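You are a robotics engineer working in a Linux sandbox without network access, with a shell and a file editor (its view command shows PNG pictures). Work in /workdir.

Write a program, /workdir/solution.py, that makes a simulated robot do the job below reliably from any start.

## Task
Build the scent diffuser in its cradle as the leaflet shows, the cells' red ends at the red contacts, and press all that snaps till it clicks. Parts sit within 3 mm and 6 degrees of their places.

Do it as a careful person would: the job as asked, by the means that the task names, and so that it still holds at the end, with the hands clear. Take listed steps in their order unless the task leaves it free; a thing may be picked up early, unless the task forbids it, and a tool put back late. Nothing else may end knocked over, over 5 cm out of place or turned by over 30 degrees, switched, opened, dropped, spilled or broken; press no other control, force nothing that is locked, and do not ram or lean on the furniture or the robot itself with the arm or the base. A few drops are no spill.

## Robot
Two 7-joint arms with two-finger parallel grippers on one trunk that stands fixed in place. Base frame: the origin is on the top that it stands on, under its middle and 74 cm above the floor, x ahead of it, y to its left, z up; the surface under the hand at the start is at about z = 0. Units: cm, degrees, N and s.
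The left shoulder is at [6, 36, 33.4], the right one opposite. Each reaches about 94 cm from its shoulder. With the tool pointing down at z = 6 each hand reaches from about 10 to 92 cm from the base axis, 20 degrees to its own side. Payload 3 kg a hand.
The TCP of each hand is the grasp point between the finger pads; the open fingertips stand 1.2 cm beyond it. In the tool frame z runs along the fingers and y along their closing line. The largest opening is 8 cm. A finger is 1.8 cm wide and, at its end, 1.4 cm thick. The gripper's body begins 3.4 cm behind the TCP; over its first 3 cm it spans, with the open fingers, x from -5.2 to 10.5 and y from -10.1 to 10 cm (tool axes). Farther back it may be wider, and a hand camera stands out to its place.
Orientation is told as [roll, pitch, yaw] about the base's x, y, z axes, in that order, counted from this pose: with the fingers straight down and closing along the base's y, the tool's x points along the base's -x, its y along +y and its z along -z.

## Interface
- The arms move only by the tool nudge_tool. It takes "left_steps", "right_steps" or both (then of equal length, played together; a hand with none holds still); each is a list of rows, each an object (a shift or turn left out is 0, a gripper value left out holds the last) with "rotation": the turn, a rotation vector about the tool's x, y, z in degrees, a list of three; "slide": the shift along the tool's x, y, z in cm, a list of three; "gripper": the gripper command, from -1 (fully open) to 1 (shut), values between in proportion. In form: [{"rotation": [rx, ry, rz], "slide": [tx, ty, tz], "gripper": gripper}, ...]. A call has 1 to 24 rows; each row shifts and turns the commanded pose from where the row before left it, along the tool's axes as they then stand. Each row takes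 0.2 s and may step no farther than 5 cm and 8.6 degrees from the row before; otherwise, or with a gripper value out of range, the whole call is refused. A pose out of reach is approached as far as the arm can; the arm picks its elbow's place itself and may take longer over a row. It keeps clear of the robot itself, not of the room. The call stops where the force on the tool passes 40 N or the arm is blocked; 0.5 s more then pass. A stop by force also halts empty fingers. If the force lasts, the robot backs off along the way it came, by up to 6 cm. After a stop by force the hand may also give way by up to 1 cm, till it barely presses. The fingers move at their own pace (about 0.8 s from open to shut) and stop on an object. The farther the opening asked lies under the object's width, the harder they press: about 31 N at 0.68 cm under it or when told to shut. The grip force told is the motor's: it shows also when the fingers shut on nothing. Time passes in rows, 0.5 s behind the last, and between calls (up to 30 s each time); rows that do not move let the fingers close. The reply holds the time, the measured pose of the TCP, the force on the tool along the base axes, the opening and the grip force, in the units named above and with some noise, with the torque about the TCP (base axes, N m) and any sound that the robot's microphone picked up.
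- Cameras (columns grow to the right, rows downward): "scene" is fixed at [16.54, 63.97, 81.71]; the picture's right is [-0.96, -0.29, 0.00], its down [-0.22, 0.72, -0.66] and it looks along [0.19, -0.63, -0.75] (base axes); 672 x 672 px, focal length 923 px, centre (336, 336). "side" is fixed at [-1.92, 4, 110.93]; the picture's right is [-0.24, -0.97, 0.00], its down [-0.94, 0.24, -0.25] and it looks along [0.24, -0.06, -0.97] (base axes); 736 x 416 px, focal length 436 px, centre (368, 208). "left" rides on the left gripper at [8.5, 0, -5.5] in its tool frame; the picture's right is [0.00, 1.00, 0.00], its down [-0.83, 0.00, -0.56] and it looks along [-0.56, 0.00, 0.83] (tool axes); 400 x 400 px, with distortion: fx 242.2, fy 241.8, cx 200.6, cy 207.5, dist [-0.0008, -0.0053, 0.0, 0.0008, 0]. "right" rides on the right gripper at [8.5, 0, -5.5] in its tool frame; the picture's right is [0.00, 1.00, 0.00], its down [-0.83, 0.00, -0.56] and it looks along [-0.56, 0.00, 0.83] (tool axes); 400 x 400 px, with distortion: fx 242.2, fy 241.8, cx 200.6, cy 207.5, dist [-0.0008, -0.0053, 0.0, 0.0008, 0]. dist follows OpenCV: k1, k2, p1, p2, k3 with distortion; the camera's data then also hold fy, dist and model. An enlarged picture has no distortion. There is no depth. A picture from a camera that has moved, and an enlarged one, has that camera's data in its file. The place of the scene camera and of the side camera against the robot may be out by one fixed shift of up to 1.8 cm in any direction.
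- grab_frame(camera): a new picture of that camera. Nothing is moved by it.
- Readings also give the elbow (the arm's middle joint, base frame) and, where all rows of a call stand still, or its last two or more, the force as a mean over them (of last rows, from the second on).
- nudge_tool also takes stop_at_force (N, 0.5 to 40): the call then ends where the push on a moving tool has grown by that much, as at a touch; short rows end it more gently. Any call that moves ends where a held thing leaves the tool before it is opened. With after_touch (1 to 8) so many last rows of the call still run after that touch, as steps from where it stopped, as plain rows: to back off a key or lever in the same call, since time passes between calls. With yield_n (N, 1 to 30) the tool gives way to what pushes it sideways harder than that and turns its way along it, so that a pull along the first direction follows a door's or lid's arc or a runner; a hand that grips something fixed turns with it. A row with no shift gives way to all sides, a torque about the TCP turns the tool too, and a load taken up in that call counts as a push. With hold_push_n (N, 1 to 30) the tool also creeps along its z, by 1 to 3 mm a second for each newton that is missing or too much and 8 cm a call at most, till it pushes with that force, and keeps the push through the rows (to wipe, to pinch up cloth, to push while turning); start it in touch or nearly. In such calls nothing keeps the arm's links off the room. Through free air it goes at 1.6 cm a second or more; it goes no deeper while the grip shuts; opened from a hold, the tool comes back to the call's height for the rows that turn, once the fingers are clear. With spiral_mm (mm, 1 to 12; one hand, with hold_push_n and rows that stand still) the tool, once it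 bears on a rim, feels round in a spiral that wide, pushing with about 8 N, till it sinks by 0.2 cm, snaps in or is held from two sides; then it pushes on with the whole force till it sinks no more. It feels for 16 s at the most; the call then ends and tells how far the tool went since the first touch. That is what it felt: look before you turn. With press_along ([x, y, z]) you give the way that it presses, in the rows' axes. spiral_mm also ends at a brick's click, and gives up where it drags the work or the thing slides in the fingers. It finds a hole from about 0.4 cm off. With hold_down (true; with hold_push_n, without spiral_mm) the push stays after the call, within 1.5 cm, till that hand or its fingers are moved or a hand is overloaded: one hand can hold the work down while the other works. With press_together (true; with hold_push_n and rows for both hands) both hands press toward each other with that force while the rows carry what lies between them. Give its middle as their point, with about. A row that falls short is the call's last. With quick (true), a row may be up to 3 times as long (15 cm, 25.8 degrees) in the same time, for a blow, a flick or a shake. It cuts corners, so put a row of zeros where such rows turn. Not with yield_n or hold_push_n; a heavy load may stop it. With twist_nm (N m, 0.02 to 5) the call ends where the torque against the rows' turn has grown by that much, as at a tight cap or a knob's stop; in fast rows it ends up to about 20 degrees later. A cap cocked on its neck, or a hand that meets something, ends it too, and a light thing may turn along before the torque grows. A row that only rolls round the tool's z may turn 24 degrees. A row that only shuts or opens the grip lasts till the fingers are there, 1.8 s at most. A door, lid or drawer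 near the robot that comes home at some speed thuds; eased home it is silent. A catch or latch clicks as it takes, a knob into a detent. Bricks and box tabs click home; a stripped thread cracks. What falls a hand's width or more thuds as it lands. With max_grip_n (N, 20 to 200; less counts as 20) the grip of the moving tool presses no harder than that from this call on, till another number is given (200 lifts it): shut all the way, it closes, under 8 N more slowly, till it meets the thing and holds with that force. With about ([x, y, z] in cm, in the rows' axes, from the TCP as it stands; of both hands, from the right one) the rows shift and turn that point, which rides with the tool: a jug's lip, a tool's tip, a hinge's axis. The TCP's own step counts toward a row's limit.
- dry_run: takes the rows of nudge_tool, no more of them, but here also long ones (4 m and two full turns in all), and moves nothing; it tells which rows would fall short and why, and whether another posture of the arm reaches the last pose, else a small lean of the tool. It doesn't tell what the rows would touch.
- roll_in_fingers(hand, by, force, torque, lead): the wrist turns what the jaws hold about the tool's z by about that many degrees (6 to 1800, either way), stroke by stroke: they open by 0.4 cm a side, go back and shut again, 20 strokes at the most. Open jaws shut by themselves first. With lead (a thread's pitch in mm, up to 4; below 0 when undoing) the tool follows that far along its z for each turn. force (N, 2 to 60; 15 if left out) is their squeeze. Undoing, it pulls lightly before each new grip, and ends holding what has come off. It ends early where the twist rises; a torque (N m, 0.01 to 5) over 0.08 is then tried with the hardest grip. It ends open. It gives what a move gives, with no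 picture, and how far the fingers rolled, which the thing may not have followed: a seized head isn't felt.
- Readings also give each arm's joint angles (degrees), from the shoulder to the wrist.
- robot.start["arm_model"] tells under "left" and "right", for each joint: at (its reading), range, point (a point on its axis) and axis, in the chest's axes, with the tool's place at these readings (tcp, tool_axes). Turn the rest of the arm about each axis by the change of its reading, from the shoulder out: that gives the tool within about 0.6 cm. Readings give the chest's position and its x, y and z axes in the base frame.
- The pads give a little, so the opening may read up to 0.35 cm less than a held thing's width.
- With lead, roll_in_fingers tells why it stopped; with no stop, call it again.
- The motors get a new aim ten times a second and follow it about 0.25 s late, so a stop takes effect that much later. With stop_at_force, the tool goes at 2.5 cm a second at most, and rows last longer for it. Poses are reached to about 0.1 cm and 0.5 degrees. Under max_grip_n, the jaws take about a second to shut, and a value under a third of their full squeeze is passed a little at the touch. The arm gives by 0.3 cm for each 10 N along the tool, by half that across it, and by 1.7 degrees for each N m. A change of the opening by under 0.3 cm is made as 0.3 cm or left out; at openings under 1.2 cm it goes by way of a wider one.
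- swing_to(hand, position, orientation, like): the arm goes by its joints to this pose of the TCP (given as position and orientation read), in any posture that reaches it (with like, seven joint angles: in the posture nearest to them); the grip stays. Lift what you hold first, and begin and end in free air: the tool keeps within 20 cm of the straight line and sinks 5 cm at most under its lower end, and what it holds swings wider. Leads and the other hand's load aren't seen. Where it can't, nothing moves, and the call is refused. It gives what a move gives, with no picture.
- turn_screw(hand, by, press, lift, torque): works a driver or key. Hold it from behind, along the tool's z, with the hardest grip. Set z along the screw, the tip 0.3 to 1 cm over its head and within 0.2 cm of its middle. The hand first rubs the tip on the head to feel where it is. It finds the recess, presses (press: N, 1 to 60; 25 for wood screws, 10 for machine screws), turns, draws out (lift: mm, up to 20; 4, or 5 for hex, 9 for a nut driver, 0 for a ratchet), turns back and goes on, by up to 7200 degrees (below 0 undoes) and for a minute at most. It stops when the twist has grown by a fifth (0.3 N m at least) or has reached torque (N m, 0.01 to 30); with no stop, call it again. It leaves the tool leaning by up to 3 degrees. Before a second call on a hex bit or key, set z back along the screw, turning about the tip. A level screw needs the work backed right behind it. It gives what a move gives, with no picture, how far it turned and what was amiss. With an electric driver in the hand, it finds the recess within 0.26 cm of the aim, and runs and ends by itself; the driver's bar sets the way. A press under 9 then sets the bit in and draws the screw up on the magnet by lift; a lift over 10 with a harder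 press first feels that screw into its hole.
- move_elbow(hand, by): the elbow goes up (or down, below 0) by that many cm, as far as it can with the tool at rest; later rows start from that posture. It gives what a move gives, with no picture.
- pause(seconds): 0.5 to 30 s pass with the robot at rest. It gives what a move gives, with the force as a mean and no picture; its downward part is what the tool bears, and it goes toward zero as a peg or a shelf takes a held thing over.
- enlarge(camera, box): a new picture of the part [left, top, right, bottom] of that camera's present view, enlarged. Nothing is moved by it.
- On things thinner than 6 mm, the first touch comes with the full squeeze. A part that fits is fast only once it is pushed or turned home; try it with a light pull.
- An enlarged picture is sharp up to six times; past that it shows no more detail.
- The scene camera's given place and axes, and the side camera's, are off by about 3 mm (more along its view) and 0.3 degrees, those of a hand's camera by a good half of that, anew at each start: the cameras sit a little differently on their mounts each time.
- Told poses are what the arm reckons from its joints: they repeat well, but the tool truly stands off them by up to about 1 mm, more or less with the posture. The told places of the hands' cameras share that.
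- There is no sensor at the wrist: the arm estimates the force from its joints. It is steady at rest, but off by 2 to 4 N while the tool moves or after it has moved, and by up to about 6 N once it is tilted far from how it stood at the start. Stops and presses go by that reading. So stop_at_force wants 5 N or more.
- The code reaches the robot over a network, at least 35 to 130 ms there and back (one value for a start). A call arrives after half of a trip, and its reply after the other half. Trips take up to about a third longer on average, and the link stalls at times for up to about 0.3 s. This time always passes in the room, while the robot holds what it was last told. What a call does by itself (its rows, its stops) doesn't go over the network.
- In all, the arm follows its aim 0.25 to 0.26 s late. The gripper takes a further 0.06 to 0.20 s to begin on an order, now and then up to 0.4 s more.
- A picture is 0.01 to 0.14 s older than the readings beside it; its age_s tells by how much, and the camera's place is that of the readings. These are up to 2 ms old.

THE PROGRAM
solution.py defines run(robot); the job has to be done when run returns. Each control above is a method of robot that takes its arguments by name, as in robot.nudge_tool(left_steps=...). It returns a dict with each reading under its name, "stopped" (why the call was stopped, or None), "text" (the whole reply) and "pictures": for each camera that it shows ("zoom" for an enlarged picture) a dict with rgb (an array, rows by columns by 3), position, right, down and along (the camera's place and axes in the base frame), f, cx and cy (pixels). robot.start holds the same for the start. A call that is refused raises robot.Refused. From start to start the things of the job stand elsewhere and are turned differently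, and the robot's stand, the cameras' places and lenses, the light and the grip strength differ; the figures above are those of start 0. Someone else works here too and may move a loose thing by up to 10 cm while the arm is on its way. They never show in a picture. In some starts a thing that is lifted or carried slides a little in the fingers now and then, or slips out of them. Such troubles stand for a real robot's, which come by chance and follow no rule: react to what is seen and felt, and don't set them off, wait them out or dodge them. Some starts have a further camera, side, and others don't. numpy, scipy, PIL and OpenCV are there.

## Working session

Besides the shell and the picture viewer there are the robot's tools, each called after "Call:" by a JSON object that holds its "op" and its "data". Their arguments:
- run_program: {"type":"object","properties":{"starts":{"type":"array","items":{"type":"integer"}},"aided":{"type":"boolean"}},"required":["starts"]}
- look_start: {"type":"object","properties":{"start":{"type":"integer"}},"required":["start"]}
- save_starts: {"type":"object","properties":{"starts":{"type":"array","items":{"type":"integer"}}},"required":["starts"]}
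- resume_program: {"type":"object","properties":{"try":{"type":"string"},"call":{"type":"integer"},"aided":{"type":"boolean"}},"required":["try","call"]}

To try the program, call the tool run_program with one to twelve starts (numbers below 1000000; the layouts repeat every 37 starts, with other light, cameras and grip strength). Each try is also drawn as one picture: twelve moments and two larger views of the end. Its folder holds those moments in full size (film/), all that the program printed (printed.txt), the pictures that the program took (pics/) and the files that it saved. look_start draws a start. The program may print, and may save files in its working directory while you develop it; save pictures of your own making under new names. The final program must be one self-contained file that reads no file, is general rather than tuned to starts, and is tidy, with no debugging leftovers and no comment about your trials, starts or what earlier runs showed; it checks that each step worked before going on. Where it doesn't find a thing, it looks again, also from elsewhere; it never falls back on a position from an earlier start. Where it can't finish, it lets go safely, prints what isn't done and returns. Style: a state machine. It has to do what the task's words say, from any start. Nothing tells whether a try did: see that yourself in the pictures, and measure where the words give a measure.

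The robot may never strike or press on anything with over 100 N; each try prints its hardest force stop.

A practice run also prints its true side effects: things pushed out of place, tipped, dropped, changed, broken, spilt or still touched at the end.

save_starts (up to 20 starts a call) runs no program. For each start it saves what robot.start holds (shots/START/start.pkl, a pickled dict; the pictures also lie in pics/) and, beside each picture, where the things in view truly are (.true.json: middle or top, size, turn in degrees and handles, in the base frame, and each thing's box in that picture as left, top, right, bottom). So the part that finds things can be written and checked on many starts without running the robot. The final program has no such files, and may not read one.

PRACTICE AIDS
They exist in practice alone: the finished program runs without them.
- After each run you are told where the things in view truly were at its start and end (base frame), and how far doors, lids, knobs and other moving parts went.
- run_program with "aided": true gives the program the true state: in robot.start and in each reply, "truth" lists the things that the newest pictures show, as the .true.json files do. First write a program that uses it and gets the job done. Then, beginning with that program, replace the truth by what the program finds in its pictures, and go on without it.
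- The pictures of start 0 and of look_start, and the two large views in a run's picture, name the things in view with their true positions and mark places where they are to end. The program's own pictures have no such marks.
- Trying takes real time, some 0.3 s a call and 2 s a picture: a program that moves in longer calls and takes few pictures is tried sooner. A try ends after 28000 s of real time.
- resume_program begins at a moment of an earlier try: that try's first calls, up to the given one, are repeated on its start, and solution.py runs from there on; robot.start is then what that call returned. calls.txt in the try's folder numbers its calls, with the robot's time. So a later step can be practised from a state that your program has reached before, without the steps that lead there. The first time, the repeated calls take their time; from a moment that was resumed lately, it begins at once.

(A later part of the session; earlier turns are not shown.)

```bash
cd /workdir && cat src/e_kit.py src/f_finding.py
```

```text
# ----------------------------------------------------------------------------
# What is known of each kind of thing, and the leaflet's steps
# ----------------------------------------------------------------------------

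LEANS = (0, -27, -22, -16, -8, 8, 15, 22, 30, 38, 46, 54)
ON_ITS_SIDE, END_OVER_END = frame((-3.4, 0, 2.762), LYING), frame((0, 0, 6.8), turn((180, 0, 0)))   # of the sleeve


@dataclass(eq=False)
class Grip:
    pose: np.ndarray  # of the tool, in the part's frame
    width: float
    final: bool       # whether the part can be put in its seat this way


def grips(point, width, yaws=(0,), slides=(0,), final=True):
    """Ways to take a part at the point: from above or leaning, and slid along x only to move it about."""
    found = []
    for yaw, lean, slide in itertools.product(yaws, LEANS, slides):
        cosine, sine = polar(1.0, lean)
        lift = FINGERTIP * (cosine - 1) + FINGER_WIDTH / 2 * abs(sine)
        pose = frame(np.add(point, (slide, 0, lift)), tool_axes(yaw, lean))
        found.append(Grip(pose, width, final and -16 <= lean <= 30 and slide == 0))
    return found


def sleeve_side_grips():
    """Ways to take the sleeve from its side: near an end to stand it up or lay it down, in the middle to move it."""
    return [Grip(end @ frame((0, 0, height), tool_axes(0, lean)), 5.52, False)
            for end in (np.eye(4), END_OVER_END) for height, lean in [(5.6, -44), (5.6, -36), (3.4, -90), (3.4, -70)]]


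@dataclass(eq=False)
class Kind:
    name: str
    shape: Shape
    colour: str
    period: float = 0                         # the turn about z that leaves it the same; 0 where it is round
    grips: list = field(default_factory=list)
    marks: tuple = ()                         # patches that tell it apart: colour, middle, radius
    rests: tuple = (np.eye(4),)               # the ways in which it may lie on the table
    squashed: float = 0                       # the width of a soft part in the grip
    grip_force: float = 200

    @cached_property
    def height(self):
        return self.shape.skin[:, 2].max()

    @cached_property
    def twins(self):
        """The moves that leave the part as it was."""
        return np.array([flat(yaw=yaw) for yaw in np.arange(0, 360, self.period or 15)])


ALONG, ACROSS, FIFTHS = (0, 180), (90, 270), (0, 18, 36, 54)
CRADLE = Kind("cradle", cradle_shape(), "white", 180, marks=[("dark", (a * 9.17, 0, 1.2), 0.25) for a in SIDES])
RACK = Kind("cell rack", rack_shape(), "white", 180,
            marks=[("dark", (a * 2.4, b * 1.6, 0.8), 0.25) for a in SIDES for b in SIDES])
CHASSIS = Kind("chassis", chassis_shape(), "grey", 360, grips((-0.5, 0, 1.35), 5.8, ALONG, (0, -4.5, 5.5)),
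               marks=[("red", (-2.92, b * 1.1, 2.0), 0.4) for b in SIDES])
FAN = Kind("fan", fan_shape(), "dark", 90, grips((0, 0, 1.4), 4.0), marks=[("white", (0, 0, 1.0), 0.45)])
RETAINER = Kind("fan retainer", button_shape(0.6, 0.9), "orange", 0, grips((0, 0, 1.4), 1.2))
BOARD = Kind("circuit board", board_shape(), "green", 360, grips((0, 0.45, 1.55), 1.36, ACROSS) + grips((0, -0.128, 1.5), 3.22, ALONG, final=False),
             marks=[("pale", (0, 0.8, 1.16), 0.55)] + [("neutral", (a * 1.1, -1.3, 0.9), 0.35) for a in SIDES])
CELL = Kind("cell", cell_shape(), "lime", 360,
            grips((0, 0, 1.65), 1.42, ALONG, np.arange(-4, 5) / 2) + grips((0, 0, 1.5), 5.0, ACROSS, final=False),
            marks=[("red", (1.8, 0, 1.1), 0.4)])
COVER = Kind("cover", cover_shape(), "white", 360, grips((0, 0, 2.4), 5.8, ALONG, (0, -5, 5)),
             marks=[("not white", (-5.6, 0, 2.9), 1.7)])
HATCH = Kind("battery hatch", hatch_shape(), "teal", 180,
             grips((0, 0, 2.03), 1.19) + grips((0, 0, 2.03), 2.7, (90,)), marks=[("teal", (0, 0, 1.6), 1.2)])
RED_CAP = Kind("red key cap", button_shape(0.7, 1.1), "red", 0, grips((0, 0, 1.4), 1.4))
GREEN_CAP = Kind("green key cap", button_shape(0.7, 1.1), "green", 0, grips((0, 0, 1.4), 1.4))
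KNOB = Kind("speed knob", knob_shape(), "dark", 0, grips((0, 0, 1.5), 1.85))
FILTER = Kind("filter pad", filter_shape(), "dark", 0, grips((0, 0, 1.7), 4.0), marks=[("dark", (0, 0, 0.9), 0.6)],
              squashed=2.8, grip_force=20)
CUP = Kind("turret cup", cup_shape(), "teal", 72, grips((0, 0, 1.7), 5.5, FIFTHS))
BUNDLE = Kind("tube bundle", bundle_shape(), "pale", 72, grips((0, 0, 6.4), 3.96, (90, 126)),
              marks=[("pale", (0, 0, 6.8), 1.6)])
SLEEVE = Kind("clear sleeve", sleeve_shape(), "hazy", 0, grips((0, 0, 6.0), 5.52) + sleeve_side_grips(),
              rests=(np.eye(4), ON_ITS_SIDE), grip_force=20)
VENT_CAP = Kind("vent cap", vent_cap_shape(), "white", 72, grips((0, 0, 2.0), 5.53, FIFTHS))


@dataclass(eq=False)
class Step:
    kind: Kind
    seat: tuple           # in the chassis' frame
    depth: float          # how far the part goes in
    snaps: bool = True
    straddle: float = 0   # the opening at which the fingertips bear on the part
    let_go: float = 0     # how far above the seat the fingers run out of room


LEAFLET = [
    Step(CHASSIS, (0, 0, 0), 0.7, snaps=False),
    Step(FAN, (TURRET_X, 0, 1.4), 1.6, snaps=False),
    Step(RETAINER, (TURRET_X + 1.6, 1.6, 2.4), 0.6),
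    Step(RETAINER, (TURRET_X - 1.6, -1.6, 2.4), 0.6),
    Step(BOARD, (0, 0, 1.9), 0.7, snaps=False),
    Step(CELL, (-5.6, 1.1, 1.5), 1.4),
    Step(CELL, (-5.6, -1.1, 1.5), 1.4, let_go=1.05),
    Step(COVER, (0, 0, 0.8), 3.9, straddle=3.6),
    Step(HATCH, (-5.6, 0, 3.3), 0.5),
    Step(RED_CAP, (1.1, -1.3, 3.9), 0.8),
    Step(GREEN_CAP, (-1.1, -1.3, 3.9), 0.8),
    Step(KNOB, (0, 0.8, 3.9), 0.9),
    Step(FILTER, (TURRET_X, 0, 3.7), 0.5, snaps=False),
    Step(CUP, (TURRET_X, 0, 3.7), 0.9, straddle=3.6),
    Step(BUNDLE, (TURRET_X, 0, 4.88), 2.3, snaps=False),
    Step(SLEEVE, (TURRET_X, 0, 5.6), 6.1, straddle=4.2),
    Step(VENT_CAP, (TURRET_X, 0, 11.83), 0.7),
]
CRADLE_FLOOR, COVER_TOP = 0.6, 2.9

# The sleeve's ends look alike, but the vent cap snaps into only one. So the cap is tried lightly on the standing sleeve.
TRIAL = Step(VENT_CAP, (0, 0, 6.1), 0.7)
PLUG_LENGTH = 0.6     # from the cap on the sleeve's rim down to its seat
CATCH_HEIGHT = 0.11   # how far above its seat it rests on the catch


@dataclass(eq=False)
class Thing:
    kind: Kind
    pose: np.ndarray
    rating: float = 1.0

    def points(self):
        return carry(self.pose, self.kind.shape.skin)

    def upright(self):
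        return self.pose[2, 2] > 0.9

    def body(self):
        return self.kind.shape, self.pose

# ----------------------------------------------------------------------------
# Finding things by colour and outline
# ----------------------------------------------------------------------------

ANY = (-9, 9)
COLOURS = {  # ranges of log brightness, blueness and greenness, counted from the table's
    "table": ((-9, 0.6), (-0.27, 0.45), (-0.13, 0.13)),
    "neutral": (ANY, (-0.9, -0.27), (-0.15, 0.15)),
    "dark": ((-9, 0.3), (-0.9, -0.27), (-0.15, 0.15)),
    "grey": ((-0.3, 0.8), (-0.9, -0.3), (-0.15, 0.15)),
    "hazy": ((-0.2, 0.6), (-0.45, -0.11), (-0.15, 0.15)),
    "pale": ((0.25, 9), (-1.0, -0.3), (-0.15, 0.15)),
    "white": ((0.55, 9), (-1.0, -0.3), (-0.15, 0.15)),
    "not white": ((-9, 0.4), ANY, ANY),
    "orange": (ANY, (-9, -1.0), (-0.22, 0.22)),
    "red": (ANY, (-9, -0.85), (-9, -0.22)),
    "lime": (ANY, (-9, -0.75), (0.28, 9)),
    "green": (ANY, (-0.75, -0.05), (0.2, 9)),
    "teal": (ANY, (-0.05, 0.7), (0.17, 9)),
}
BITS = {name: 1 << k for k, name in enumerate(["seen", *COLOURS])}


def colour_bits(picture):
    """For each pixel the colours that it may be; none where the hand is in the way."""
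    red, green, blue = np.log(picture.soft + 6).transpose(2, 0, 1)
    tone = np.dstack([(red + green + blue) / 3, blue - red, green - (red + blue) / 2])
    bluish = (np.abs(tone[..., 1] - 0.74) < 0.41) & (np.abs(tone[..., 2]) < 0.15)
    tone -= np.median(tone[bluish], axis=0) if bluish.mean() > 0.02 else (np.median(tone[..., 0]) - 0.8, 0.55, 0.02)
    bits = np.full(bluish.shape, BITS["seen"], np.uint16)
    for name, ranges in COLOURS.items():
        low, high = np.transpose(ranges)
        bits[cv2.inRange(tone, low.astype(float), high.astype(float)) > 0] |= BITS[name]
    coarse = np.dstack(np.meshgrid(*(np.linspace(0, size - 1, 80) for size in picture.size)))
    hand = hidden_by([picture.hand], picture.on_plane(coarse, 0).reshape(-1, 3), picture.eye, 0.15)
    bits[cv2.resize(hand.reshape(80, 80).astype(np.float32), tuple(picture.size)) > 0] = 0
    return bits


class Grid:
    """Square cells over the table; the pose is that of the first cell."""

    def __init__(self, pose, extent, cell):
        self.pose, self.cell = pose, cell
        self.size = tuple(int(length / cell) + 1 for length in extent)

    def lay(self, image, picture, z):
        """The picture's image as it falls on the cells at this height."""
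        lens = np.array([[picture.f, 0, picture.centre[0]], [0, picture.f, picture.centre[1]], [0, 0, 1]])
        cells = np.c_[self.pose[:3, :2] * self.cell, self.pose[:3, 3] + z * UP - picture.eye]
        return cv2.warpPerspective(image, lens @ picture.pose[:3, :3].T @ cells, self.size,
                                   flags=cv2.INTER_NEAREST | cv2.WARP_INVERSE_MAP)

    def places(self, rows, columns, z=0.0):
        return carry(self.pose, np.stack(np.broadcast_arrays(columns * self.cell, rows * self.cell, z), -1))


def disc(radius):
    return cv2.getStructuringElement(cv2.MORPH_ELLIPSE, (2 * int(round(radius)) + 1,) * 2)


def outline(points):
    return cv2.convexHull(np.round(np.asarray(points)[:, :2] * 16).astype(np.int32))


class Finder:
    """Looks for things on the table in a set of pictures."""

    def __init__(self, pictures, grid):
        self.pictures, self.grid, self.shares = pictures, grid, {}
        self.bits = [colour_bits(picture) for picture in pictures]

    def share(self, colour, z):
        """For each cell the share of its views that show the colour, and whether it is seen at all."""
        key = colour, round(z * 4) / 4
        if key not in self.shares:
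            hits, seen = np.zeros((2, *self.grid.size[::-1]), np.float32)
            for picture, bits in zip(self.pictures, self.bits):
                laid = self.grid.lay(bits, picture, key[1])
                hits += (laid & BITS[colour]) > 0
                seen += laid > 0
            self.shares[key] = hits / np.maximum(seen, 1), np.minimum(seen, 1)
        return self.shares[key]

    @staticmethod
    def mean_under(mask, layer):
        values, seen = (cv2.filter2D(image, -1, mask / np.float32(mask.sum()), borderType=cv2.BORDER_CONSTANT)
                        for image in layer)
        return np.clip(values / np.maximum(seen, 0.6), 0, 1)

    def likeness(self, kind, pose):
        """For each cell how well the colours there suit the kind, lying as in the pose."""
        cell, points = self.grid.cell, carry(pose, kind.shape.skin)
        half = int(np.abs(points[:, :2]).max() / cell) + 6
        foot = cv2.fillConvexPoly(np.zeros((2 * half + 1,) * 2, np.uint8), outline(points / cell + half), 1, shift=4)
        inside, ring = cv2.erode(foot, disc(1)), cv2.dilate(foot, disc(4)) - cv2.dilate(foot, disc(1))
        own, (table, seen) = self.share(kind.colour, points[:, 2].mean()), self.share("table", 0)
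        score = self.mean_under(inside, own) * (1 - 0.7 * self.mean_under(ring, own))
        score *= 0.2 + 0.8 * self.mean_under(ring, (np.minimum(2.5 * table, 1), seen)) ** 2
        for colour, group in itertools.groupby(kind.marks, lambda mark: mark[0]):
            patches = np.zeros_like(foot)
            for _, middle, radius in group:
                x, y, z = carry(pose, middle)
                cv2.circle(patches, (round(x / cell) + half, round(y / cell) + half), round(radius / cell), 1, -1)
            score *= 0.25 + 0.75 * self.mean_under(patches, self.share(colour, z))
        return score

    def guesses(self, kind, count):
        """The likeliest poses of the kind, with their scores."""
        found = []
        for rest in kind.rests:
            period = kind.period if rest[2, 2] > 0.9 else 180
            size = np.abs(carry(rest, kind.shape.skin)[:, :2]).max()
            yaws = np.arange(0, period, np.clip(35 / size, 4, 15)) if period > 72 else [0]
            best, turns = np.zeros((2, *self.grid.size[::-1]), np.float32)
            for yaw in yaws:
                score = self.likeness(kind, flat(yaw=yaw) @ rest)
                turns[score > best] = yaw
                best = np.maximum(best, score)
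            for _ in range(count):
                row, column = np.unravel_index(best.argmax(), best.shape)
                place = self.grid.places(row, column)
                found.append((float(best[row, column]), flat(*place, turns[row, column]) @ rest))
                cv2.circle(best, (int(column), int(row)), int(max(0.7 * size, 1.2) / self.grid.cell), 0, -1)
        return sorted(found, key=lambda guess: -guess[0])

    def nearest_pictures(self, points):
        showing = [picture for picture in self.pictures if picture.shows(picture.project(points)[0]).mean() > 0.15]
        return sorted(showing, key=lambda picture: np.linalg.norm(picture.eye - points.mean(0)))[:5]

    def examine(self, kind, score, pose, propped=False):
        pictures = self.nearest_pictures(carry(pose, kind.shape.skin))
        fit = fit_propped(kind, raised(pose, 0.4), 0.3, pictures) if propped else fit_resting(kind, pose, 0.3, pictures)
        return Thing(kind, fit.pose if propped else levelled(kind, fit.pose), score * fit.support)

    def find(self, kinds, known=(), earlier=(), missed=()):
        """One thing for each entry of the list, as far as they show; no two in one place.

        The places of earlier things are looked at too; a place counts less where a close look has missed the thing.
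        """
        candidates = []
        for kind in dict.fromkeys(kinds):
            guesses = self.guesses(kind, kinds.count(kind) + 3)
            least = max(0.04, 0.3 * guesses[kinds.count(kind) - 1][0])
            guesses += [(0.4, thing.pose) for thing in earlier if thing.kind is kind]
            candidates += [self.examine(kind, score, pose) for score, pose in guesses if score > least]
        candidates = [thing for thing in candidates if thing.rating > 0.03]
        for thing, miss in itertools.product(candidates, missed):
            if thing.kind is miss.kind and overlap(thing, miss) > 0.3:
                thing.rating *= 0.4
        wanted, found = list(kinds), []
        for thing in sorted(candidates, key=lambda thing: -thing.rating):
            rivals = [other for other in [*known, *found] if {thing.kind, other.kind} != {CELL, RACK}]
            if thing.kind in wanted and all(overlap(thing, other) < 0.3 for other in rivals):
                wanted.remove(thing.kind)
                found.append(thing)
        return [self.examine(thing.kind, 1, thing.pose, True) if props_under(thing, [*known, *found]) else thing
                for thing in found]


def levelled(kind, pose):
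    """The nearest pose in which the thing lies flat on the table."""
    rest = max((*kind.rests, END_OVER_END), key=lambda rest: rest[2, :3] @ pose[2, :3])
    return flat(*(pose @ inverse(rest))[:2, 3], 0, heading((pose @ inverse(rest))[:3, 0])) @ rest


def fit_resting(kind, pose, doubt, pictures, blockers=()):
    pose = levelled(kind, pose)
    spin, turns = 15 * doubt, [0]
    if kind.period == 72:
        spin, turns = 7, [0, 18, 36, -18]
    elif kind.period == 0 and abs(pose[2, 2]) > 0.9:
        spin = 0.01
    cov = spread((doubt, doubt, 0.06), (0.15, 0.15, spin))
    return best_fit(fit_shape(kind.shape, pose @ flat(yaw=by), cov, pictures, blockers) for by in turns)


def fit_propped(kind, pose, doubt, pictures, blockers=()):
    """Fits a thing that is round about its x and lies on something."""
    return fit_shape(kind.shape, pose, spread([doubt] * 3, (0.01, 20 * doubt, 15 * doubt), pose[:3, :3]), pictures, blockers)


def overlap(a, b):
    """The share of the smaller footprint that lies in the other."""
    hulls = [cv2.convexHull(thing.points()[:, :2].astype(np.float32)) for thing in (a, b)]
    return cv2.intersectConvexConvex(*hulls)[0] / min(map(cv2.contourArea, hulls))


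def props_under(thing, others):
    return [other for other in others if thing.kind is CELL and other.kind is RACK and overlap(thing, other) > 0.01]
```

```bash
cd /workdir && cat src/a_geometry.py src/c_fitting.py
```

```text
import itertools
from contextlib import suppress
from dataclasses import dataclass, field
from functools import cache, cached_property, reduce

import cv2
import numpy as np
from scipy import ndimage
from scipy.spatial.transform import Rotation

# ----------------------------------------------------------------------------
# Poses: 4 x 4 matrices, lengths in cm, angles in degrees
# ----------------------------------------------------------------------------

UP = np.array([0.0, 0.0, 1.0])
POINTING_DOWN = np.diag([-1.0, 1.0, -1.0])


def frame(place=(0, 0, 0), axes=np.eye(3)):
    pose = np.eye(4)
    pose[:3, :3], pose[:3, 3] = axes, place
    return pose


def turn(vector):
    return Rotation.from_rotvec(np.array(vector, float), degrees=True).as_matrix()


def turn_of(axes):
    return Rotation.from_matrix(axes).as_rotvec(degrees=True)


def flat(x=0.0, y=0.0, z=0.0, yaw=0.0):
    return frame((x, y, z), turn((0, 0, yaw)))


def inverse(pose):
    return frame(-pose[:3, :3].T @ pose[:3, 3], pose[:3, :3].T)


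def carry(pose, points):
    return np.asarray(points, float) @ pose[:3, :3].T + pose[:3, 3]


def raised(pose, height):
    return flat(z=height) @ pose


def shifted(pose, step):
    """The pose moved by step[:3] and turned in place by step[3:], both in base axes."""
    step = np.r_[step, np.zeros(6 - len(step))]
    return frame(pose[:3, 3] + step[:3], turn(step[3:]) @ pose[:3, :3])


def step_between(start, end):
    return np.r_[end[:3, 3] - start[:3, 3], turn_of(end[:3, :3] @ start[:3, :3].T)]


def heading(vector):
    return float(np.degrees(np.arctan2(vector[1], vector[0])))


def wrapped(angle, period=360.0):
    return (angle + period / 2) % period - period / 2


def angle_between(a, b):
    return float(np.degrees(np.arctan2(np.linalg.norm(np.cross(a, b)), np.dot(a, b))))


def unit(vector):
    return vector / np.maximum(np.linalg.norm(vector, axis=-1, keepdims=True), 1e-9)


def polar(radius, angle):
    return radius * np.cos(np.radians(angle)), radius * np.sin(np.radians(angle))


def spread(shifts, turns, axes=np.eye(3)):
    """Covariance of a pose, from its standard deviations along and about the given axes."""
    root = np.kron(np.eye(2), axes) * np.r_[shifts, turns]
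    return root @ root.T


# ----------------------------------------------------------------------------
# Shapes: the edges that a thing shows, and the solids that hide edges
# ----------------------------------------------------------------------------

class Shape:
    def __init__(self, pitch=0.2):
        self.pitch = pitch
        self.points, self.tangents = np.zeros((0, 3)), np.zeros((0, 3))
        self.boxes, self.cones, self.flanks = [], [], []

    def _count(self, length, least):
        return max(least, int(length / self.pitch + 0.437))

    def _add(self, points, tangents):
        self.points = np.vstack([self.points, points])
        self.tangents = np.vstack([self.tangents, np.broadcast_to(tangents, points.shape)])
        return self

    def line(self, a, b, margin=0.06):
        a, b = np.array(a, float), np.array(b, float)
        length = np.linalg.norm(b - a)
        share = min(margin / length, 0.3)
        return self._add(a + np.outer(np.linspace(share, 1 - share, self._count(length, 2)), b - a), unit(b - a))

    def loop(self, corners, z, margin=0.06):
        for a, b in zip(corners, corners[1:] + corners[:1]):
            self.line((*a, z), (*b, z), margin)
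        return self

    def rectangle(self, x, y, z, margin=0.06):
        return self.loop([(x[0], y[0]), (x[1], y[0]), (x[1], y[1]), (x[0], y[1])], z, margin)

    def arc(self, radius, z, at=(0, 0), start=0.0, end=360.0):
        count = self._count(np.radians(end - start) * radius, max(2, int((end - start) / 30)))
        angles = start + (np.arange(count) + 0.5) * (end - start) / count
        c, s = polar(1.0, angles)
        return self._add(np.c_[at[0] + radius * c, at[1] + radius * s, np.full(count, z)], np.c_[-s, c, 0 * c])

    def block(self, x, y, z):
        """A box that only hides."""
        self.boxes.append(np.sort([x, y, z], axis=1).T)
        return self

    def box(self, x, y, z, margin=0.06, foot=True, posts=True):
        self.rectangle(x, y, z[1], margin)
        if foot:
            self.rectangle(x, y, z[0], margin)
        if posts:
            for corner in itertools.product(x, y):
                self.line((*corner, z[0]), (*corner, z[1]))
        return self.block(x, y, z)

    def lathe(self, profile, at=(0, 0), rims=None):
        """A turned body; the profile of (radius, z) runs up its outside."""
        for i, (radius, z) in enumerate(profile):
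            if radius > 0 and (rims is None or i in rims):
                self.arc(radius, z, at)
        for (r0, z0), (r1, z1) in zip(profile, profile[1:]):
            self.cones.append((*at, r0, z0, r1, z1))
            if z1 - z0 > 0.25:
                self.flanks.append((*at, r0, z0, r1, z1))
        return self

    def post(self, radius, z, at=(0, 0), chamfer=0.0, foot=True):
        top = [(radius, z[1] - chamfer), (radius - chamfer, z[1])] if chamfer else [(radius, z[1])]
        return self.lathe([(0, z[0]), (radius, z[0]), *top, (0, z[1])], at, (1, 2, 3) if foot else (2, 3))

    @cached_property
    def skin(self):
        """Points all over the surface, about half a cm apart."""
        points = [self.points]
        for low, high in self.boxes:
            x, y = (np.linspace(a, b, 2 + int((b - a) / 0.7)) for a, b in zip(low[:2], high[:2]))
            points.append(list(itertools.product(x, y, high[2:])))
        for x, y, r0, z0, r1, z1 in self.cones:
            for share in np.linspace(0, 1, 2 + int(np.hypot(r1 - r0, z1 - z0) / 0.6)):
                radius = r0 + share * (r1 - r0)
                c, s = polar(radius, np.linspace(0, 360, 4 + int(14 * radius), endpoint=False))
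                points.append(np.c_[x + c, y + s, np.full(len(c), z0 + share * (z1 - z0))])
        points = np.vstack(points)
        return points[np.unique(np.round(points / 0.3), axis=0, return_index=True)[1]]

    def edges(self, eye):
        """Edge points and their directions, with the outlines of round bodies as seen from the eye."""
        points, tangents = [self.points], [self.tangents]
        for x, y, r0, z0, r1, z1 in self.flanks:
            away = max(np.hypot(eye[0] - x, eye[1] - y), 1e-6)
            cosine = (r0 + (r1 - r0) * (eye[2] - z0) / (z1 - z0)) / away
            if abs(cosine) < 1:
                shares = np.linspace(0.15, 0.85, self._count(z1 - z0, 2))
                for side in (-1, 1):
                    c, s = polar(1.0, heading(eye[:2] - (x, y)) + side * np.degrees(np.arccos(cosine)))
                    a, b = np.array([x + r0 * c, y + r0 * s, z0]), np.array([x + r1 * c, y + r1 * s, z1])
                    points.append(a + np.outer(shares, b - a))
                    tangents.append(np.tile(unit(b - a), (len(shares), 1)))
        return np.vstack(points), np.vstack(tangents)

    def hides(self, points, eye, swell=-0.012):
        """Which of the points lie behind one of the solids."""
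        rays = eye - points
        reach = np.linalg.norm(rays, axis=1)[:, None]
        rays = rays / reach
        rays[np.abs(rays) < 1e-9] = 1e-9
        hidden = np.zeros(len(points), bool)
        if self.boxes:
            boxes = np.array(self.boxes) + np.array([-swell, swell])[:, None]
            t = (boxes[None] - points[:, None, None]) / rays[:, None, None]
            enter, leave = t.min(2).max(2), t.max(2).min(2)
            hidden |= ((leave > np.maximum(enter, 0)) & (enter < reach)).any(1)
        if self.cones:
            x, y, r0, z0, r1, z1 = np.array(self.cones, float).T
            px, py, pz = points[:, :1] - x, points[:, 1:2] - y, points[:, 2:] - z0
            dx, dy, dz = rays[:, :1], rays[:, 1:2], rays[:, 2:]
            level = np.abs(z1 - z0) < 1e-6
            t = -pz / dz
            radius = np.hypot(px + t * dx, py + t * dy)
            inside = (radius > np.minimum(r0, r1) - swell - 0.013) & (radius < np.maximum(r0, r1) + swell)
            hidden |= (level & inside & (t > 0.04) & (t < reach)).any(1)
            rise = np.where(level, 1.0, z1 - z0)
            slope = (r1 - r0) / rise
            here = r0 + swell * np.sign(rise) + slope * pz
            a = dx ** 2 + dy ** 2 - (slope * dz) ** 2 + 1e-12
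            b = px * dx + py * dy - here * slope * dz
            square = b ** 2 - a * (px ** 2 + py ** 2 - here ** 2)
            for sign in (-1, 1):
                t = (-b + sign * np.sqrt(np.maximum(square, 0))) / a
                share = (pz + t * dz) / rise
                hidden |= (~level & (square > 0) & (t > 0.06) & (t < reach) & (share > 0) & (share < 1)).any(1)
        return hidden


class Group:
    """Shapes that keep their poses toward each other."""

    def __init__(self, *members):
        self.members = members

    def edges(self, eye):
        each = [(shape.edges(carry(inverse(pose), eye)), pose) for shape, pose in self.members]
        return (np.vstack([carry(pose, points) for (points, _), pose in each]),
                np.vstack([tangents @ pose[:3, :3].T for (_, tangents), pose in each]))

    def hides(self, points, eye, swell=-0.012):
        return hidden_by(self.members, points, eye, swell)

    @cached_property
    def skin(self):
        return np.vstack([carry(pose, shape.skin) for shape, pose in self.members])


def hidden_by(bodies, points, eye, swell):
    hidden = np.zeros(len(points), bool)
    for shape, pose in bodies:
        back = inverse(pose)
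        hidden |= shape.hides(carry(back, points), carry(back, eye), swell)
    return hidden


# ----------------------------------------------------------------------------
# Pictures, and fitting a shape's edges to them
# ----------------------------------------------------------------------------

class Picture:
    """One pinhole picture from a hand; the camera's pose has the axes right, down and along."""

    def __init__(self, data, pose, hand):
        self.rgb, self.pose, self.eye, self.hand = data["rgb"], pose, pose[:3, 3], hand
        self.f, self.centre = data["f"], np.array([data["cx"], data["cy"]]) - 0.5
        self.size = np.array(self.rgb.shape[1::-1])

    @cached_property
    def soft(self):
        return cv2.GaussianBlur(self.rgb.astype(np.float32), (0, 0), 0.8)

    def project(self, points):
        local = (np.asarray(points, float) - self.eye) @ self.pose[:3, :3]
        depth = np.maximum(local[..., 2], 1e-3)
        return self.centre + self.f * local[..., :2] / depth[..., None], depth

    def shows(self, pixels, margin=0.0):
        return ((pixels >= margin) & (pixels <= self.size - 1 - margin)).all(-1)

    def sample(self, pixels, image=None):
        pixels = np.asarray(pixels, np.float32)
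        return cv2.remap(self.soft if image is None else image, pixels[..., 0], pixels[..., 1],
                         cv2.INTER_LINEAR, borderMode=cv2.BORDER_REPLICATE)

    def on_plane(self, pixels, z):
        local = (np.asarray(pixels, float) - self.centre) / self.f
        rays = np.concatenate([local, np.ones_like(local[..., :1])], -1) @ self.pose[:3, :3].T
        return self.eye + rays * ((z - self.eye[2]) / np.minimum(rays[..., 2], -1e-6))[..., None]


@dataclass
class Fit:
    pose: np.ndarray
    cov: np.ndarray
    support: float = 0.0
    count: int = 0


@dataclass
class Crossings:
    """For each visible edge point: the picture's edges across it, in cm, and how a step of the pose moves it."""
    offsets: np.ndarray
    strengths: np.ndarray
    levers: np.ndarray
    pixel: np.ndarray
    index: np.ndarray

    def agreement(self, steps, blur):
        width = np.maximum(blur, 1.1 * self.pixel).astype(np.float32)[:, None, None]
        moved = (self.levers @ steps.T).astype(np.float32)[:, None, :]
        miss = (self.offsets[:, :, None] - moved) / width
        return self.strengths[:, :, None] * np.exp(-0.5 * np.minimum(miss * miss, 50))


def visible_edges(shape, pose, eye, blockers):
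    local_eye = carry(inverse(pose), eye)
    points, tangents = shape.edges(local_eye)
    index = np.flatnonzero(~shape.hides(points, local_eye))
    index = index[~hidden_by(blockers, carry(pose, points[index]), eye, 0.02)]
    return carry(pose, points[index]), tangents[index] @ pose[:3, :3].T, index


def edges_across(picture, pixels, normals, reach, keep=6):
    """The strongest edges within reach pixels along each normal: their offsets, and strengths from 0 to 1."""
    along = np.arange(-reach - 2, reach + 3)
    lines = pixels[:, None] + normals[:, None] * along[:, None]
    sideways = normals[:, None, ::-1] * (1, -1)
    profile = sum(picture.sample(lines + k * sideways) for k in (-4, -2, 0, 2, 4)) / 5
    profile = np.sqrt(profile + 8) * 16
    slope = np.linalg.norm(profile[:, 2:] - profile[:, :-2], axis=2) / 2
    slope *= picture.shows(lines[:, 1:-1], 1)
    before, here, after = slope[:, :-2], slope[:, 1:-1], slope[:, 2:]
    floor = 1.2 + 2.0 * np.percentile(here, 35)
    strength = np.where((here > before) & (here >= after), here ** 3 / (here ** 3 + floor ** 3), 0)
    strength *= 0.75 + 0.25 * here / (here + 6 * floor)
    offset = along[2:-2] + 0.5 * (before - after) / np.minimum(before - 2 * here + after, -1e-6)
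    best = np.argsort(-strength, axis=1)[:, :keep]
    return np.take_along_axis(offset, best, 1), np.take_along_axis(strength, best, 1)


def crossings(shape, pose, pictures, blockers, reach):
    found, seen = [], {}
    for picture in pictures:
        key = tuple(np.round(picture.eye, 1))
        if key not in seen:
            seen[key] = visible_edges(shape, pose, picture.eye, blockers)
        points, tangents, index = seen[key]
        pixels, depth = picture.project(points)
        run = (picture.project(points + 0.01 * tangents)[0] - pixels) * (depth / picture.f / 0.01)[:, None]
        use = picture.shows(pixels, 4) & (np.linalg.norm(run, axis=1) > 0.25) & (depth > 2)
        if not use.any():
            continue
        points, pixels, pixel = points[use], pixels[use], depth[use] / picture.f
        normals = unit(run[use])[:, ::-1] * (1, -1)
        offsets, strengths = edges_across(picture, pixels, normals, int(np.clip(reach / np.median(pixel), 4, 70)))
        inward = -((pixels - picture.centre) * normals).sum(1) / picture.f
        push = np.c_[normals, inward] @ picture.pose[:3, :3].T
        levers = np.c_[push, np.radians(np.cross(points - pose[:3, 3], push))]
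        found.append((offsets * pixel[:, None], strengths, levers, pixel, index[use]))
    if sum(len(item[0]) for item in found) < 8:
        return None
    offsets, strengths, levers, pixel, index = (np.concatenate(column) for column in zip(*found))
    return Crossings(offsets.astype(np.float32), strengths.astype(np.float32), levers, pixel, index)


def settle(cross, step, pull, prior, blurs):
    """Robust least squares on the step; pull is the way back to the expected pose, prior its information."""
    rows = np.arange(len(cross.pixel))
    information = prior
    for blur in blurs:
        agreement = cross.agreement(step[None], blur)[:, :, 0]
        best = agreement.argmax(1)
        weight = agreement[rows, best] / (np.maximum(blur, 1.1 * cross.pixel) ** 2) * min(1.0, 120 / len(rows))
        weighted = cross.levers.T * weight
        information = prior + weighted @ cross.levers
        step = np.linalg.solve(information, weighted @ cross.offsets[rows, best] + prior @ pull)
    return step, information


def search(cross, cov, sway):
    """The step within the covariance that lays most edges on the picture's edges."""
    thin = slice(None, None, max(1, len(cross.pixel) // 220))
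    some = Crossings(*(column[thin] for column in vars(cross).values()))
    root = np.linalg.cholesky(cov)
    dice = np.random.default_rng(0)
    tries = dice.normal(size=(900, 6)) * 1.2
    tries[0] = 0
    scale = 1.0
    while True:
        scale *= 0.45
        blur = 0.6 * scale * sway
        score = some.agreement(tries @ root.T, blur).max(1).mean(0) - 0.003 * (tries ** 2).sum(1)
        best = tries[np.argsort(-score)[:12]]
        if blur < 1.5 * np.median(some.pixel):
            return best[0] @ root.T
        tries = np.vstack([best, np.repeat(best, 35, axis=0) + dice.normal(size=(420, 6)) * scale])


def fit_shape(shape, pose, cov, pictures, blockers=()):
    """The pose, near the expected one, at which the shape's edges lie on those of the pictures."""
    probe = crossings(shape, pose, pictures, blockers, 0.0)
    if probe is None:
        return Fit(pose, cov)
    sway = float(np.sqrt(np.einsum("ij,jk,ik->i", probe.levers, cov, probe.levers).mean()))
    found = shifted(pose, search(crossings(shape, pose, pictures, blockers, 3.2 * sway), cov, sway))
    prior = np.linalg.inv(cov)
    for width in (2.5, 1.5):
        cross = crossings(shape, found, pictures, blockers, 0.08)
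        if cross is None:
            return Fit(pose, cov)
        blurs = np.median(cross.pixel) * np.linspace(width, 1.1, 6)
        step, information = settle(cross, np.zeros(6), step_between(found, pose), prior, blurs)
        found = shifted(found, step)
    support = cross.agreement(step[None], 1.5 * np.median(cross.pixel)).max(1).mean()
    return Fit(found, np.linalg.inv(information), float(support), len(cross.pixel))


def best_fit(fits, lead=0.0):
    """The best supported of the fits; a later one has to be better by the lead."""
    return reduce(lambda best, fit: fit if fit.support > best.support + lead else best, fits)
```

```bash
cd /workdir && cat src/d_hand.py src/g_bench.py
```

```text
# ----------------------------------------------------------------------------
# One arm with its gripper and camera
# ----------------------------------------------------------------------------

CAMERA_MOUNT = frame((8.5, 0, -5.5), turn((0, -34.216, 0)) @ turn((0, 0, 90)))
FINGERTIP, FINGER_WIDTH, WIDE_OPEN = 1.2, 1.8, 8.0
FINGER_EDGES = [((0.872, 0.913, -0.499), (0.826, 0.924, 0.999)), ((0.85, 0.785, -0.501), (-0.85, 0.786, -0.492)),
                ((0.738, 0.101, 1.107), (0.748, 0.8, 1.122)), ((-0.858, 0.05, -0.481), (-0.865, 0.699, -0.495))]
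CAMERA_BOX = np.array([(3.0, -2.2, -9.5), (10.6, 2.2, -4.5)])
FINGERS, PALM = slice(0, 6), slice(6, 11)  # among the hand's boxes
WRIST_LENGTH, WRIST_OFFSET = 20.7, 8.8
WRIST_SWEEP = np.array([[(-15, -8, -27), (15, 8, -14.7)], [(-8, -15, -27), (8, 15, -14.7)]])   # at any roll
EASY_POSTURE = (-32, 0, 135, 0, 77, 0)      # the joints after the first, with the tool pointing down


def finger_edges(opening):
    shape = Shape(0.05)
    for side, ends in itertools.product(SIDES, FINGER_EDGES):
        shape.line(*[(x, side * (opening / 2 + y), z) for x, y, z in ends], margin=0.08)
    return shape


def hand_shape(opening):
    """The gripper as boxes in the tool frame."""
    shape, gap = Shape(), opening / 2
    for side in SIDES:
        shape.block(both(FINGER_WIDTH / 2), (side * gap, side * (gap + 1.45)), (-0.6, FINGERTIP))
        shape.block(both(1.0), (side * (gap + 0.8), side * (gap + 2.1)), (-1.8, -0.6))
        shape.block(both(1.1), (side * (gap + 1.2), side * (gap + 2.65)), (-3.4, -1.8))
    shape.block(both(2.2), both(10.3), (-4.2, -3.4)).block(both(3.2), both(10.3), (-10.5, -4.2))
    shape.block((-5.2, -3.0), both(2.2), (-9.6, -5.4)).block(both(6.0), both(6.0), (-28.0, -10.5))
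    return shape


@cache
def hand_boxes(opening):
    return np.array(hand_shape(opening).boxes + [CAMERA_BOX])


def tool_axes(yaw, lean=0.0):
    """Fingers down, then leaned about their closing line; a lean above 0 lifts the camera."""
    return turn((0, 0, yaw)) @ turn((0, lean, 0)) @ POINTING_DOWN


def tool_yaw(pose):
    return heading(pose[:3, 1]) - 90


def rows_along(start, poses, pace, twist=8.0):
    rows = []
    for end in poses:
        step = step_between(start, end)
        count = int(np.ceil(max(np.linalg.norm(step[:3]) / pace, np.linalg.norm(step[3:]) / twist, 1e-3)))
        for k in range(count):
            axes = shifted(start, step * k / count)[:3, :3]
            rows.append({"slide": (step[:3] @ axes / count).tolist(), "rotation": (step[3:] @ axes / count).tolist()})
        start = end
    return rows


def apart(a, b):
    """Distance and angle between two poses."""
    return np.linalg.norm(step_between(a, b).reshape(2, 3), axis=1)


class Hand:
    def __init__(self, robot, side):
        self.robot, self.side, self.mount = robot, side, CAMERA_MOUNT
        self.shoulder = np.array(robot.start["chest position"]) + robot.start["arm_model"][side]["point"][0]
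        self.outward = np.sign(self.shoulder[1])
        self.sense = robot.start["arm_model"][side]["axis"][0][2]
        self.roll_middle = -45.0 * self.outward
        self.clicked, self.dropped, self.shunned = False, False, []
        self.read(robot.start)
        self.lens = robot.start["pictures"][side]
        self.camera_shift = self.lens["position"] - (self.pose @ CAMERA_MOUNT)[:3, 3]

    def read(self, reply):
        axes = Rotation.from_euler("xyz", reply[f"{self.side}_orientation"], degrees=True).as_matrix()
        self.pose = frame(reply[f"{self.side}_position"], axes @ POINTING_DOWN)
        self.opening = reply[f"{self.side}_gripper_width"]
        self.clicked |= any(word in str(reply.get("heard")) for word in ("snap", "click"))
        self.dropped |= "left the tool" in str(reply.get("stopped"))
        self.reply = reply
        return reply

    # Moving

    def send(self, rows, **options):
        """Plays the rows; tells whether they all ran."""
        for first in range(0, len(rows), 24):
            if self.read(self.robot.nudge_tool(**{f"{self.side}_steps": rows[first:first + 24]}, **options))["stopped"]:
                return False
        return True

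    def follow(self, poses, pace=4.0, **options):
        return self.send(rows_along(self.pose, poses, pace), **options)

    def reach(self, pose, pace=2.0, within=0.025):
        """Goes to the pose and takes out what the joints' friction leaves."""
        for _ in range(4):
            if not self.follow([pose], pace) or (apart(self.pose, pose) < (within, 10 * within)).all():
                break
        return (apart(self.pose, pose) < (0.3, 2.0)).all()

    def rise(self, by, pace=1.5):
        return self.follow([raised(self.pose, by)], pace)

    def swing_high(self, pose):
        """A move well above everything on the table."""
        return self.follow(self.arc(self.round_shoulder(self.pose), self.round_shoulder(pose)), 4.8)

    def push(self, force, rows=6, **options):
        """Pushes straight down, however the tool leans."""
        return self.send([{}] * rows, hold_push_n=force, press_along=(-self.pose[2, :3]).tolist(), **options)

    def open_to(self, opening, **options):
        return self.send([{"gripper": float(np.clip(1 - 2 * opening / WIDE_OPEN, -1, 1))}], **options)

    def rest(self, seconds=0.5):
        self.read(self.robot.pause(seconds=seconds))

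    def move_elbow(self, by):
        self.read(self.robot.move_elbow(hand=self.side, by=by))

    def unwind(self, pose):
        """Brings the arm back to its easy posture, at a pose high in free air."""
        easy = np.array([self.sense * heading(pose[:2, 3] - self.shoulder[:2]), *EASY_POSTURE])
        if np.abs(self.reply[f"{self.side}_joint angles"] - easy).max() > 35 or apart(self.pose, pose)[0] > 3:
            orientation = Rotation.from_matrix(pose[:3, :3] @ POINTING_DOWN).as_euler("xyz", degrees=True)
            self.read(self.robot.swing_to(hand=self.side, position=pose[:3, 3].tolist(),
                                          orientation=orientation.tolist(), like=easy.tolist()))

    # Reach

    def can_follow(self, poses):
        rows = rows_along(self.pose, poses, 400, 170)
        return f"{self.side} hand would fall short" not in self.robot.dry_run(**{f"{self.side}_steps": rows})

    def strain(self, poses):
        """How near these tool poses are to the limits, at 1, that the reach, the wrist's roll and the other arm set."""
        x, y, z, place = np.moveaxis(poses[..., :3, :], -1, 0)
        away = place - WRIST_LENGTH * z - self.shoulder
        ahead, aside, axial = ((away * axis).sum(-1) for axis in (x, y, z))
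        distance = np.hypot(axial, np.hypot(ahead, aside) - WRIST_OFFSET)
        roll = wrapped(np.degrees(np.arctan2(-aside, -ahead)) - self.roll_middle)
        bearing = np.arctan2(*(place - self.shoulder).T[1::-1]).T
        twist = wrapped(np.degrees(np.arctan2(-y[..., 0], y[..., 1]) - bearing) - self.roll_middle)
        other_arm = np.hypot(away[..., 0], away[..., 1] + 2 * self.shoulder[1])
        return np.max([(46 - distance) / 26, (distance - 46) / 25, np.abs(roll) / 150, np.abs(twist) / 157,
                       (46 - other_arm) / 24], axis=0)

    def reluctance(self, poses):
        """The cost of trying these tool poses again, or poses near those that have failed."""
        cost = 0
        for pose in self.shunned:
            shift = np.linalg.norm(poses[..., :3, 3] - pose[:3, 3], axis=-1)
            angle = np.degrees(np.linalg.norm(poses[..., :3, :3] - pose[:3, :3], axis=(-2, -1)) / np.sqrt(2))
            cost = cost + np.where((shift < 0.7) & (angle < 5), np.inf, 3.0 * ((shift < 3) & (angle < 20)))
        return cost

    def wrist_height(self, pose):
        """How high the forearm would end at this tool pose, with the wrist rolled as it is now."""
        roll = self.reply[f"{self.side}_joint angles"][6]
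        return carry(pose, (*polar(WRIST_OFFSET, roll), -WRIST_LENGTH))[2]

    def round_shoulder(self, pose):
        """Distance and bearing from the shoulder, height, the wrist's roll and the tool's lean."""
        away = pose[:2, 3] - self.shoulder[:2]
        roll = self.roll_middle + wrapped(tool_yaw(pose) - heading(away) - self.roll_middle)
        lean = turn_of(turn((0, 0, -tool_yaw(pose))) @ pose[:3, :3] @ POINTING_DOWN)
        return np.r_[np.linalg.norm(away), heading(away), pose[2, 3], roll, lean]

    def pose_at(self, distance, bearing, z, roll=0.0, *lean):
        axes = turn((0, 0, bearing + roll)) @ turn(lean or (0, 0, 0)) @ POINTING_DOWN
        return frame((*(self.shoulder[:2] + polar(distance, bearing)), z), axes)

    def arc(self, a, b):
        """Poses that swing round the shoulder between two places told as by round_shoulder."""
        count = int(np.ceil(max(abs(b[1] - a[1]) / 15, abs(b[3] - a[3]) / 30, 1)))
        return [self.pose_at(*(a + (b - a) * share)) for share in np.linspace(0, 1, count + 1)[1:]]

    # Seeing

    def body(self):
        return hand_shape(self.opening), self.pose

    def enlarge(self, corner, side):
        box = [int(pixel) for pixel in (*corner, *np.add(corner, side))]
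        data = self.robot.enlarge(camera=self.side, box=box)["pictures"]["zoom"]
        axes = Rotation.from_matrix(np.c_[data["right"], data["down"], data["along"]]).as_matrix()
        pose = frame(data["position"] - self.camera_shift, axes) @ inverse(CAMERA_MOUNT) @ self.mount
        return Picture(data, pose, self.body())

    def quarters(self):
        half = len(self.lens["rgb"]) // 2
        return [self.enlarge(corner, half) for corner in itertools.product((0, half), repeat=2)]

    def photograph(self, points, margin=0.3, tiles=2):
        """Enlarged pictures, at most tiles by tiles, of as many of the points as the camera sees."""
        view = Picture(self.lens, self.pose @ self.mount, self.body())
        pixels, depth = view.project(points)
        seen = view.shows(pixels) & (depth > 2)
        if not seen.any():
            return []
        pixels, border = pixels[seen], margin * view.f / np.median(depth[seen])
        low, high = np.maximum(pixels.min(0) - border, 0), np.minimum(pixels.max(0) + border, view.size)
        side = int(np.ceil(max((high - low).max() / tiles, view.size[0] / 6)))
        if (high - low).max() < view.size[0] / 3.5:
            side = max(side, int(np.ceil((high - low).max())))
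        counts = np.ceil((high - low) / side - 1e-6).astype(int)
        pictures = []
        for cell in itertools.product(*map(range, counts)):
            corner = np.clip(np.round((low + high) / 2 + (cell - counts / 2) * side), 0, view.size - side)
            if (np.abs(pixels - corner - side / 2) < side / 2 + border / 2).all(1).any():
                pictures.append(self.enlarge(corner, side))
        return pictures

    def calibrate(self):
        """Finds how the camera sits on its mount from where it sees the fingers."""
        edges, along = finger_edges(self.opening), self.pose[:3, :3] @ self.mount[:3, 2]
        points = carry(self.pose, edges.points)
        pictures = [picture for side in SIDES for picture in self.photograph(points[side * edges.points[:, 1] > 0], 0.5, 1)]
        cov = spread([0.1] * 3, [0.12] * 3)
        cov[:3, :3] += np.outer(along, along) * 0.04
        fit = fit_shape(edges, self.pose, cov, pictures)
        if fit.support > 0.45:
            self.mount = inverse(fit.pose) @ self.pose @ self.mount
        return fit.support > 0.45

# ----------------------------------------------------------------------------
# Where everything is, and how much room the hand has
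# ----------------------------------------------------------------------------

LEAFLET_SLOPE = 2.14
ROOM_DOUBT = 0.5   # the room is known less exactly than the things, so it counts as this much nearer
TRUNK = Group((Shape().post(5.2, (0, 7)).box((-8, 7), both(2.8), (7, 10.7)), np.eye(4)),
              (Shape().lathe([(2, 0), (5, 36)]), frame((0, 0, 10), turn((0, -12, 0))))).skin[::2]
PEDESTAL = Shape().lathe([(8.3, 0), (8.3, 13), (6.6, 17), (6.6, 30)]).skin[::4]   # as far as the robot keeps off an arm's foot


def run_sums(values, inside):
    """Along each row, the sum of the values since the row last was not inside."""
    total = np.cumsum(values, axis=1)
    return total - np.maximum.accumulate(np.where(inside, 0, total), axis=1)


class Room:
    """The table, and as points whatever stands on or behind it besides the known things."""

    def __init__(self, finder, things, hands):
        self.finder = finder
        self.masks = [self.open_table(picture, bits, things) for picture, bits in zip(finder.pictures, finder.bits)]
        self.grid = self.table_grid()
        self.bare = self.seen_through(self.grid, 0)
        cells = self.grid.places(*np.indices(self.bare.shape))
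        under_robot = np.any([np.linalg.norm(cells[..., :2] - hand.shoulder[:2], axis=2) < 24 for hand in hands], axis=0)
        under_robot |= np.linalg.norm(cells[..., :2], axis=2) < 15
        heights = self.heights(ndimage.binary_opening(~self.bare & ~under_robot, np.ones((2, 2))))
        heights[:, -1] = 60
        lowest = ndimage.minimum_filter(heights, 3)
        layers = [cells[::2][((heights >= z) & (lowest <= z))[::2]] + z * UP for z in range(1, 61)]
        self.points = np.vstack([TRUNK, *(PEDESTAL + hand.shoulder * (1, 1, 0) for hand in hands), *layers])
        del self.finder, self.masks

    @staticmethod
    def open_table(picture, bits, things):
        mask = ((bits & BITS["table"]) > 0).astype(np.uint8)
        for thing in things:
            pixels, depth = picture.project(thing.points())
            if depth.min() > 5:
                cv2.fillConvexPoly(mask, outline(pixels), 1, shift=4)
                cv2.polylines(mask, [outline(pixels)], True, 1, int(1.4 * picture.f / depth.mean()) + 1, shift=4)
        return mask

    def seen_through(self, grid, z):
        return np.any([grid.lay(mask, picture, z) for picture, mask in zip(self.finder.pictures, self.masks)], axis=0)

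    def table_grid(self):
        """A grid over the table top whose rows run away from the robot."""
        wide = Grid(flat(-60, -160), (200, 320), 0.5)
        labels, _ = ndimage.label(ndimage.binary_opening(self.seen_through(wide, 0), iterations=3))
        table = wide.places(*np.nonzero(labels == np.bincount(labels[labels > 0]).argmax()))
        middle, size, angle = cv2.minAreaRect(table[:, :2].astype(np.float32))
        size = np.array(size[::-1] if round(angle / 90) % 2 else size) - 3
        return Grid(flat(*middle, 0, wrapped(angle, 90)) @ flat(*(-size / 2)), size, 0.5)

    def heights(self, solid):
        """A leaflet leans back from its foot, a carton rises straight; neither is where the table shows through."""
        behind = run_sums(solid, solid) * self.grid.cell
        brown = np.sum([self.grid.lay(bits & BITS["orange"], picture, 0) > 0
                        for picture, bits in zip(self.finder.pictures, self.finder.bits)], axis=0) > 0
        carton = run_sums(brown & (behind < 2), solid) > 1
        limit = ndimage.maximum_filter(np.where(carton, np.inf, LEAFLET_SLOPE * behind), (3, 1))
        heights = np.zeros(solid.shape)
        for z in range(29):
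            solid = solid & (limit > z) & ~self.seen_through(self.grid, z)
            heights += solid
        return heights


def gap_between(boxes, pose, points):
    """The least distance, up to 3 cm, of the points from the boxes that ride with the pose; below 0 inside one."""
    local = carry(inverse(pose), points)
    local = local[((local > boxes[:, 0].min(0) - 3) & (local < boxes[:, 1].max(0) + 3)).all(1)]
    outside = np.maximum(boxes[:, 0] - local[:, None], local[:, None] - boxes[:, 1])
    distance = np.linalg.norm(np.maximum(outside, 0), axis=2) + np.minimum(outside.max(2), 0)
    return float(distance.min(initial=3.0))


def lowest_corners(boxes, pose):
    return pose[2, 3] + (boxes * pose[2, :3]).min(1).sum(1)


class Bench:
    """The loose parts, the fixtures, and the work with what is built so far."""

    def __init__(self):
        self.room, self.work, self.loose, self.fixtures = None, None, [], []
        self.built = [Thing(CRADLE, flat(z=-CRADLE_FLOOR))]
        self.missed = []          # things that a close look did not find at their places
        self.sleeve_trials = []   # for each end of the sleeve that was tried, how high the cap rested on it

    def note(self, found, room):
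        """Takes in what a survey has found."""
        self.room, self.sleeve_trials = room, []
        self.loose = [thing for thing in found if thing.kind not in (CRADLE, RACK)]
        self.fixtures = [thing for thing in found if thing.kind is RACK] or self.fixtures
        for thing in found:
            if thing.kind is CRADLE:
                self.work = flat(*thing.pose[:2, 3], CRADLE_FLOOR, wrapped(heading(thing.pose[:3, 0]) + 90, 180) - 90)

    def sleeve_needs_trial(self):
        trials = self.sleeve_trials
        settled = len(trials) > 1 or any(height > CATCH_HEIGHT / 2 for height in trials)
        return not settled and any(thing.upright() for thing in self.all_of(SLEEVE))

    def note_trial(self, height):
        """The sleeve stands on its head if the cap sank past where the catch would be, or deeper than at the other end."""
        if height < (self.sleeve_trials or [CATCH_HEIGHT / 2])[0]:
            sleeve = self.all_of(SLEEVE)[0]
            sleeve.pose = sleeve.pose @ END_OVER_END
        self.sleeve_trials.append(height)

    def all_of(self, kind):
        return [thing for thing in self.loose if thing.kind is kind]

    def seat(self, step):
        return (self.all_of(SLEEVE)[0].pose if step is TRIAL else self.work) @ flat(*step.seat)

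    def assembly(self):
        return Group(*(thing.body() for thing in self.built))

    def placed(self):
        return [Thing(thing.kind, self.work @ thing.pose) for thing in self.built]

    def surroundings(self, places, but=None, doubt=ROOM_DOUBT):
        """What is near these places, for telling gaps: the room's points and those of the things."""
        things = [thing.points() for thing in self.placed() + self.fixtures + self.loose if thing is not but]
        low, high = np.min(places, axis=0)[:2] - 28, np.max(places, axis=0)[:2] + 28
        return Surroundings(*(points[((points[:, :2] > low) & (points[:, :2] < high)).all(1)]
                              for points in (self.room.points, np.vstack(things))), doubt)


@dataclass
class Surroundings:
    room: np.ndarray
    things: np.ndarray
    doubt: float

    @cached_property
    def tall(self):
        return self.things[self.things[:, 2] > 4.5][::3]

    def gap(self, boxes, pose):
        low = lowest_corners(boxes, pose).min() - 3
        room, things = (points[points[:, 2] > low] for points in (self.room, self.things))
        return min(gap_between(boxes, pose, room) - self.doubt, gap_between(boxes, pose, things),
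                   gap_between(WRIST_SWEEP, pose, self.tall) - self.doubt)
```

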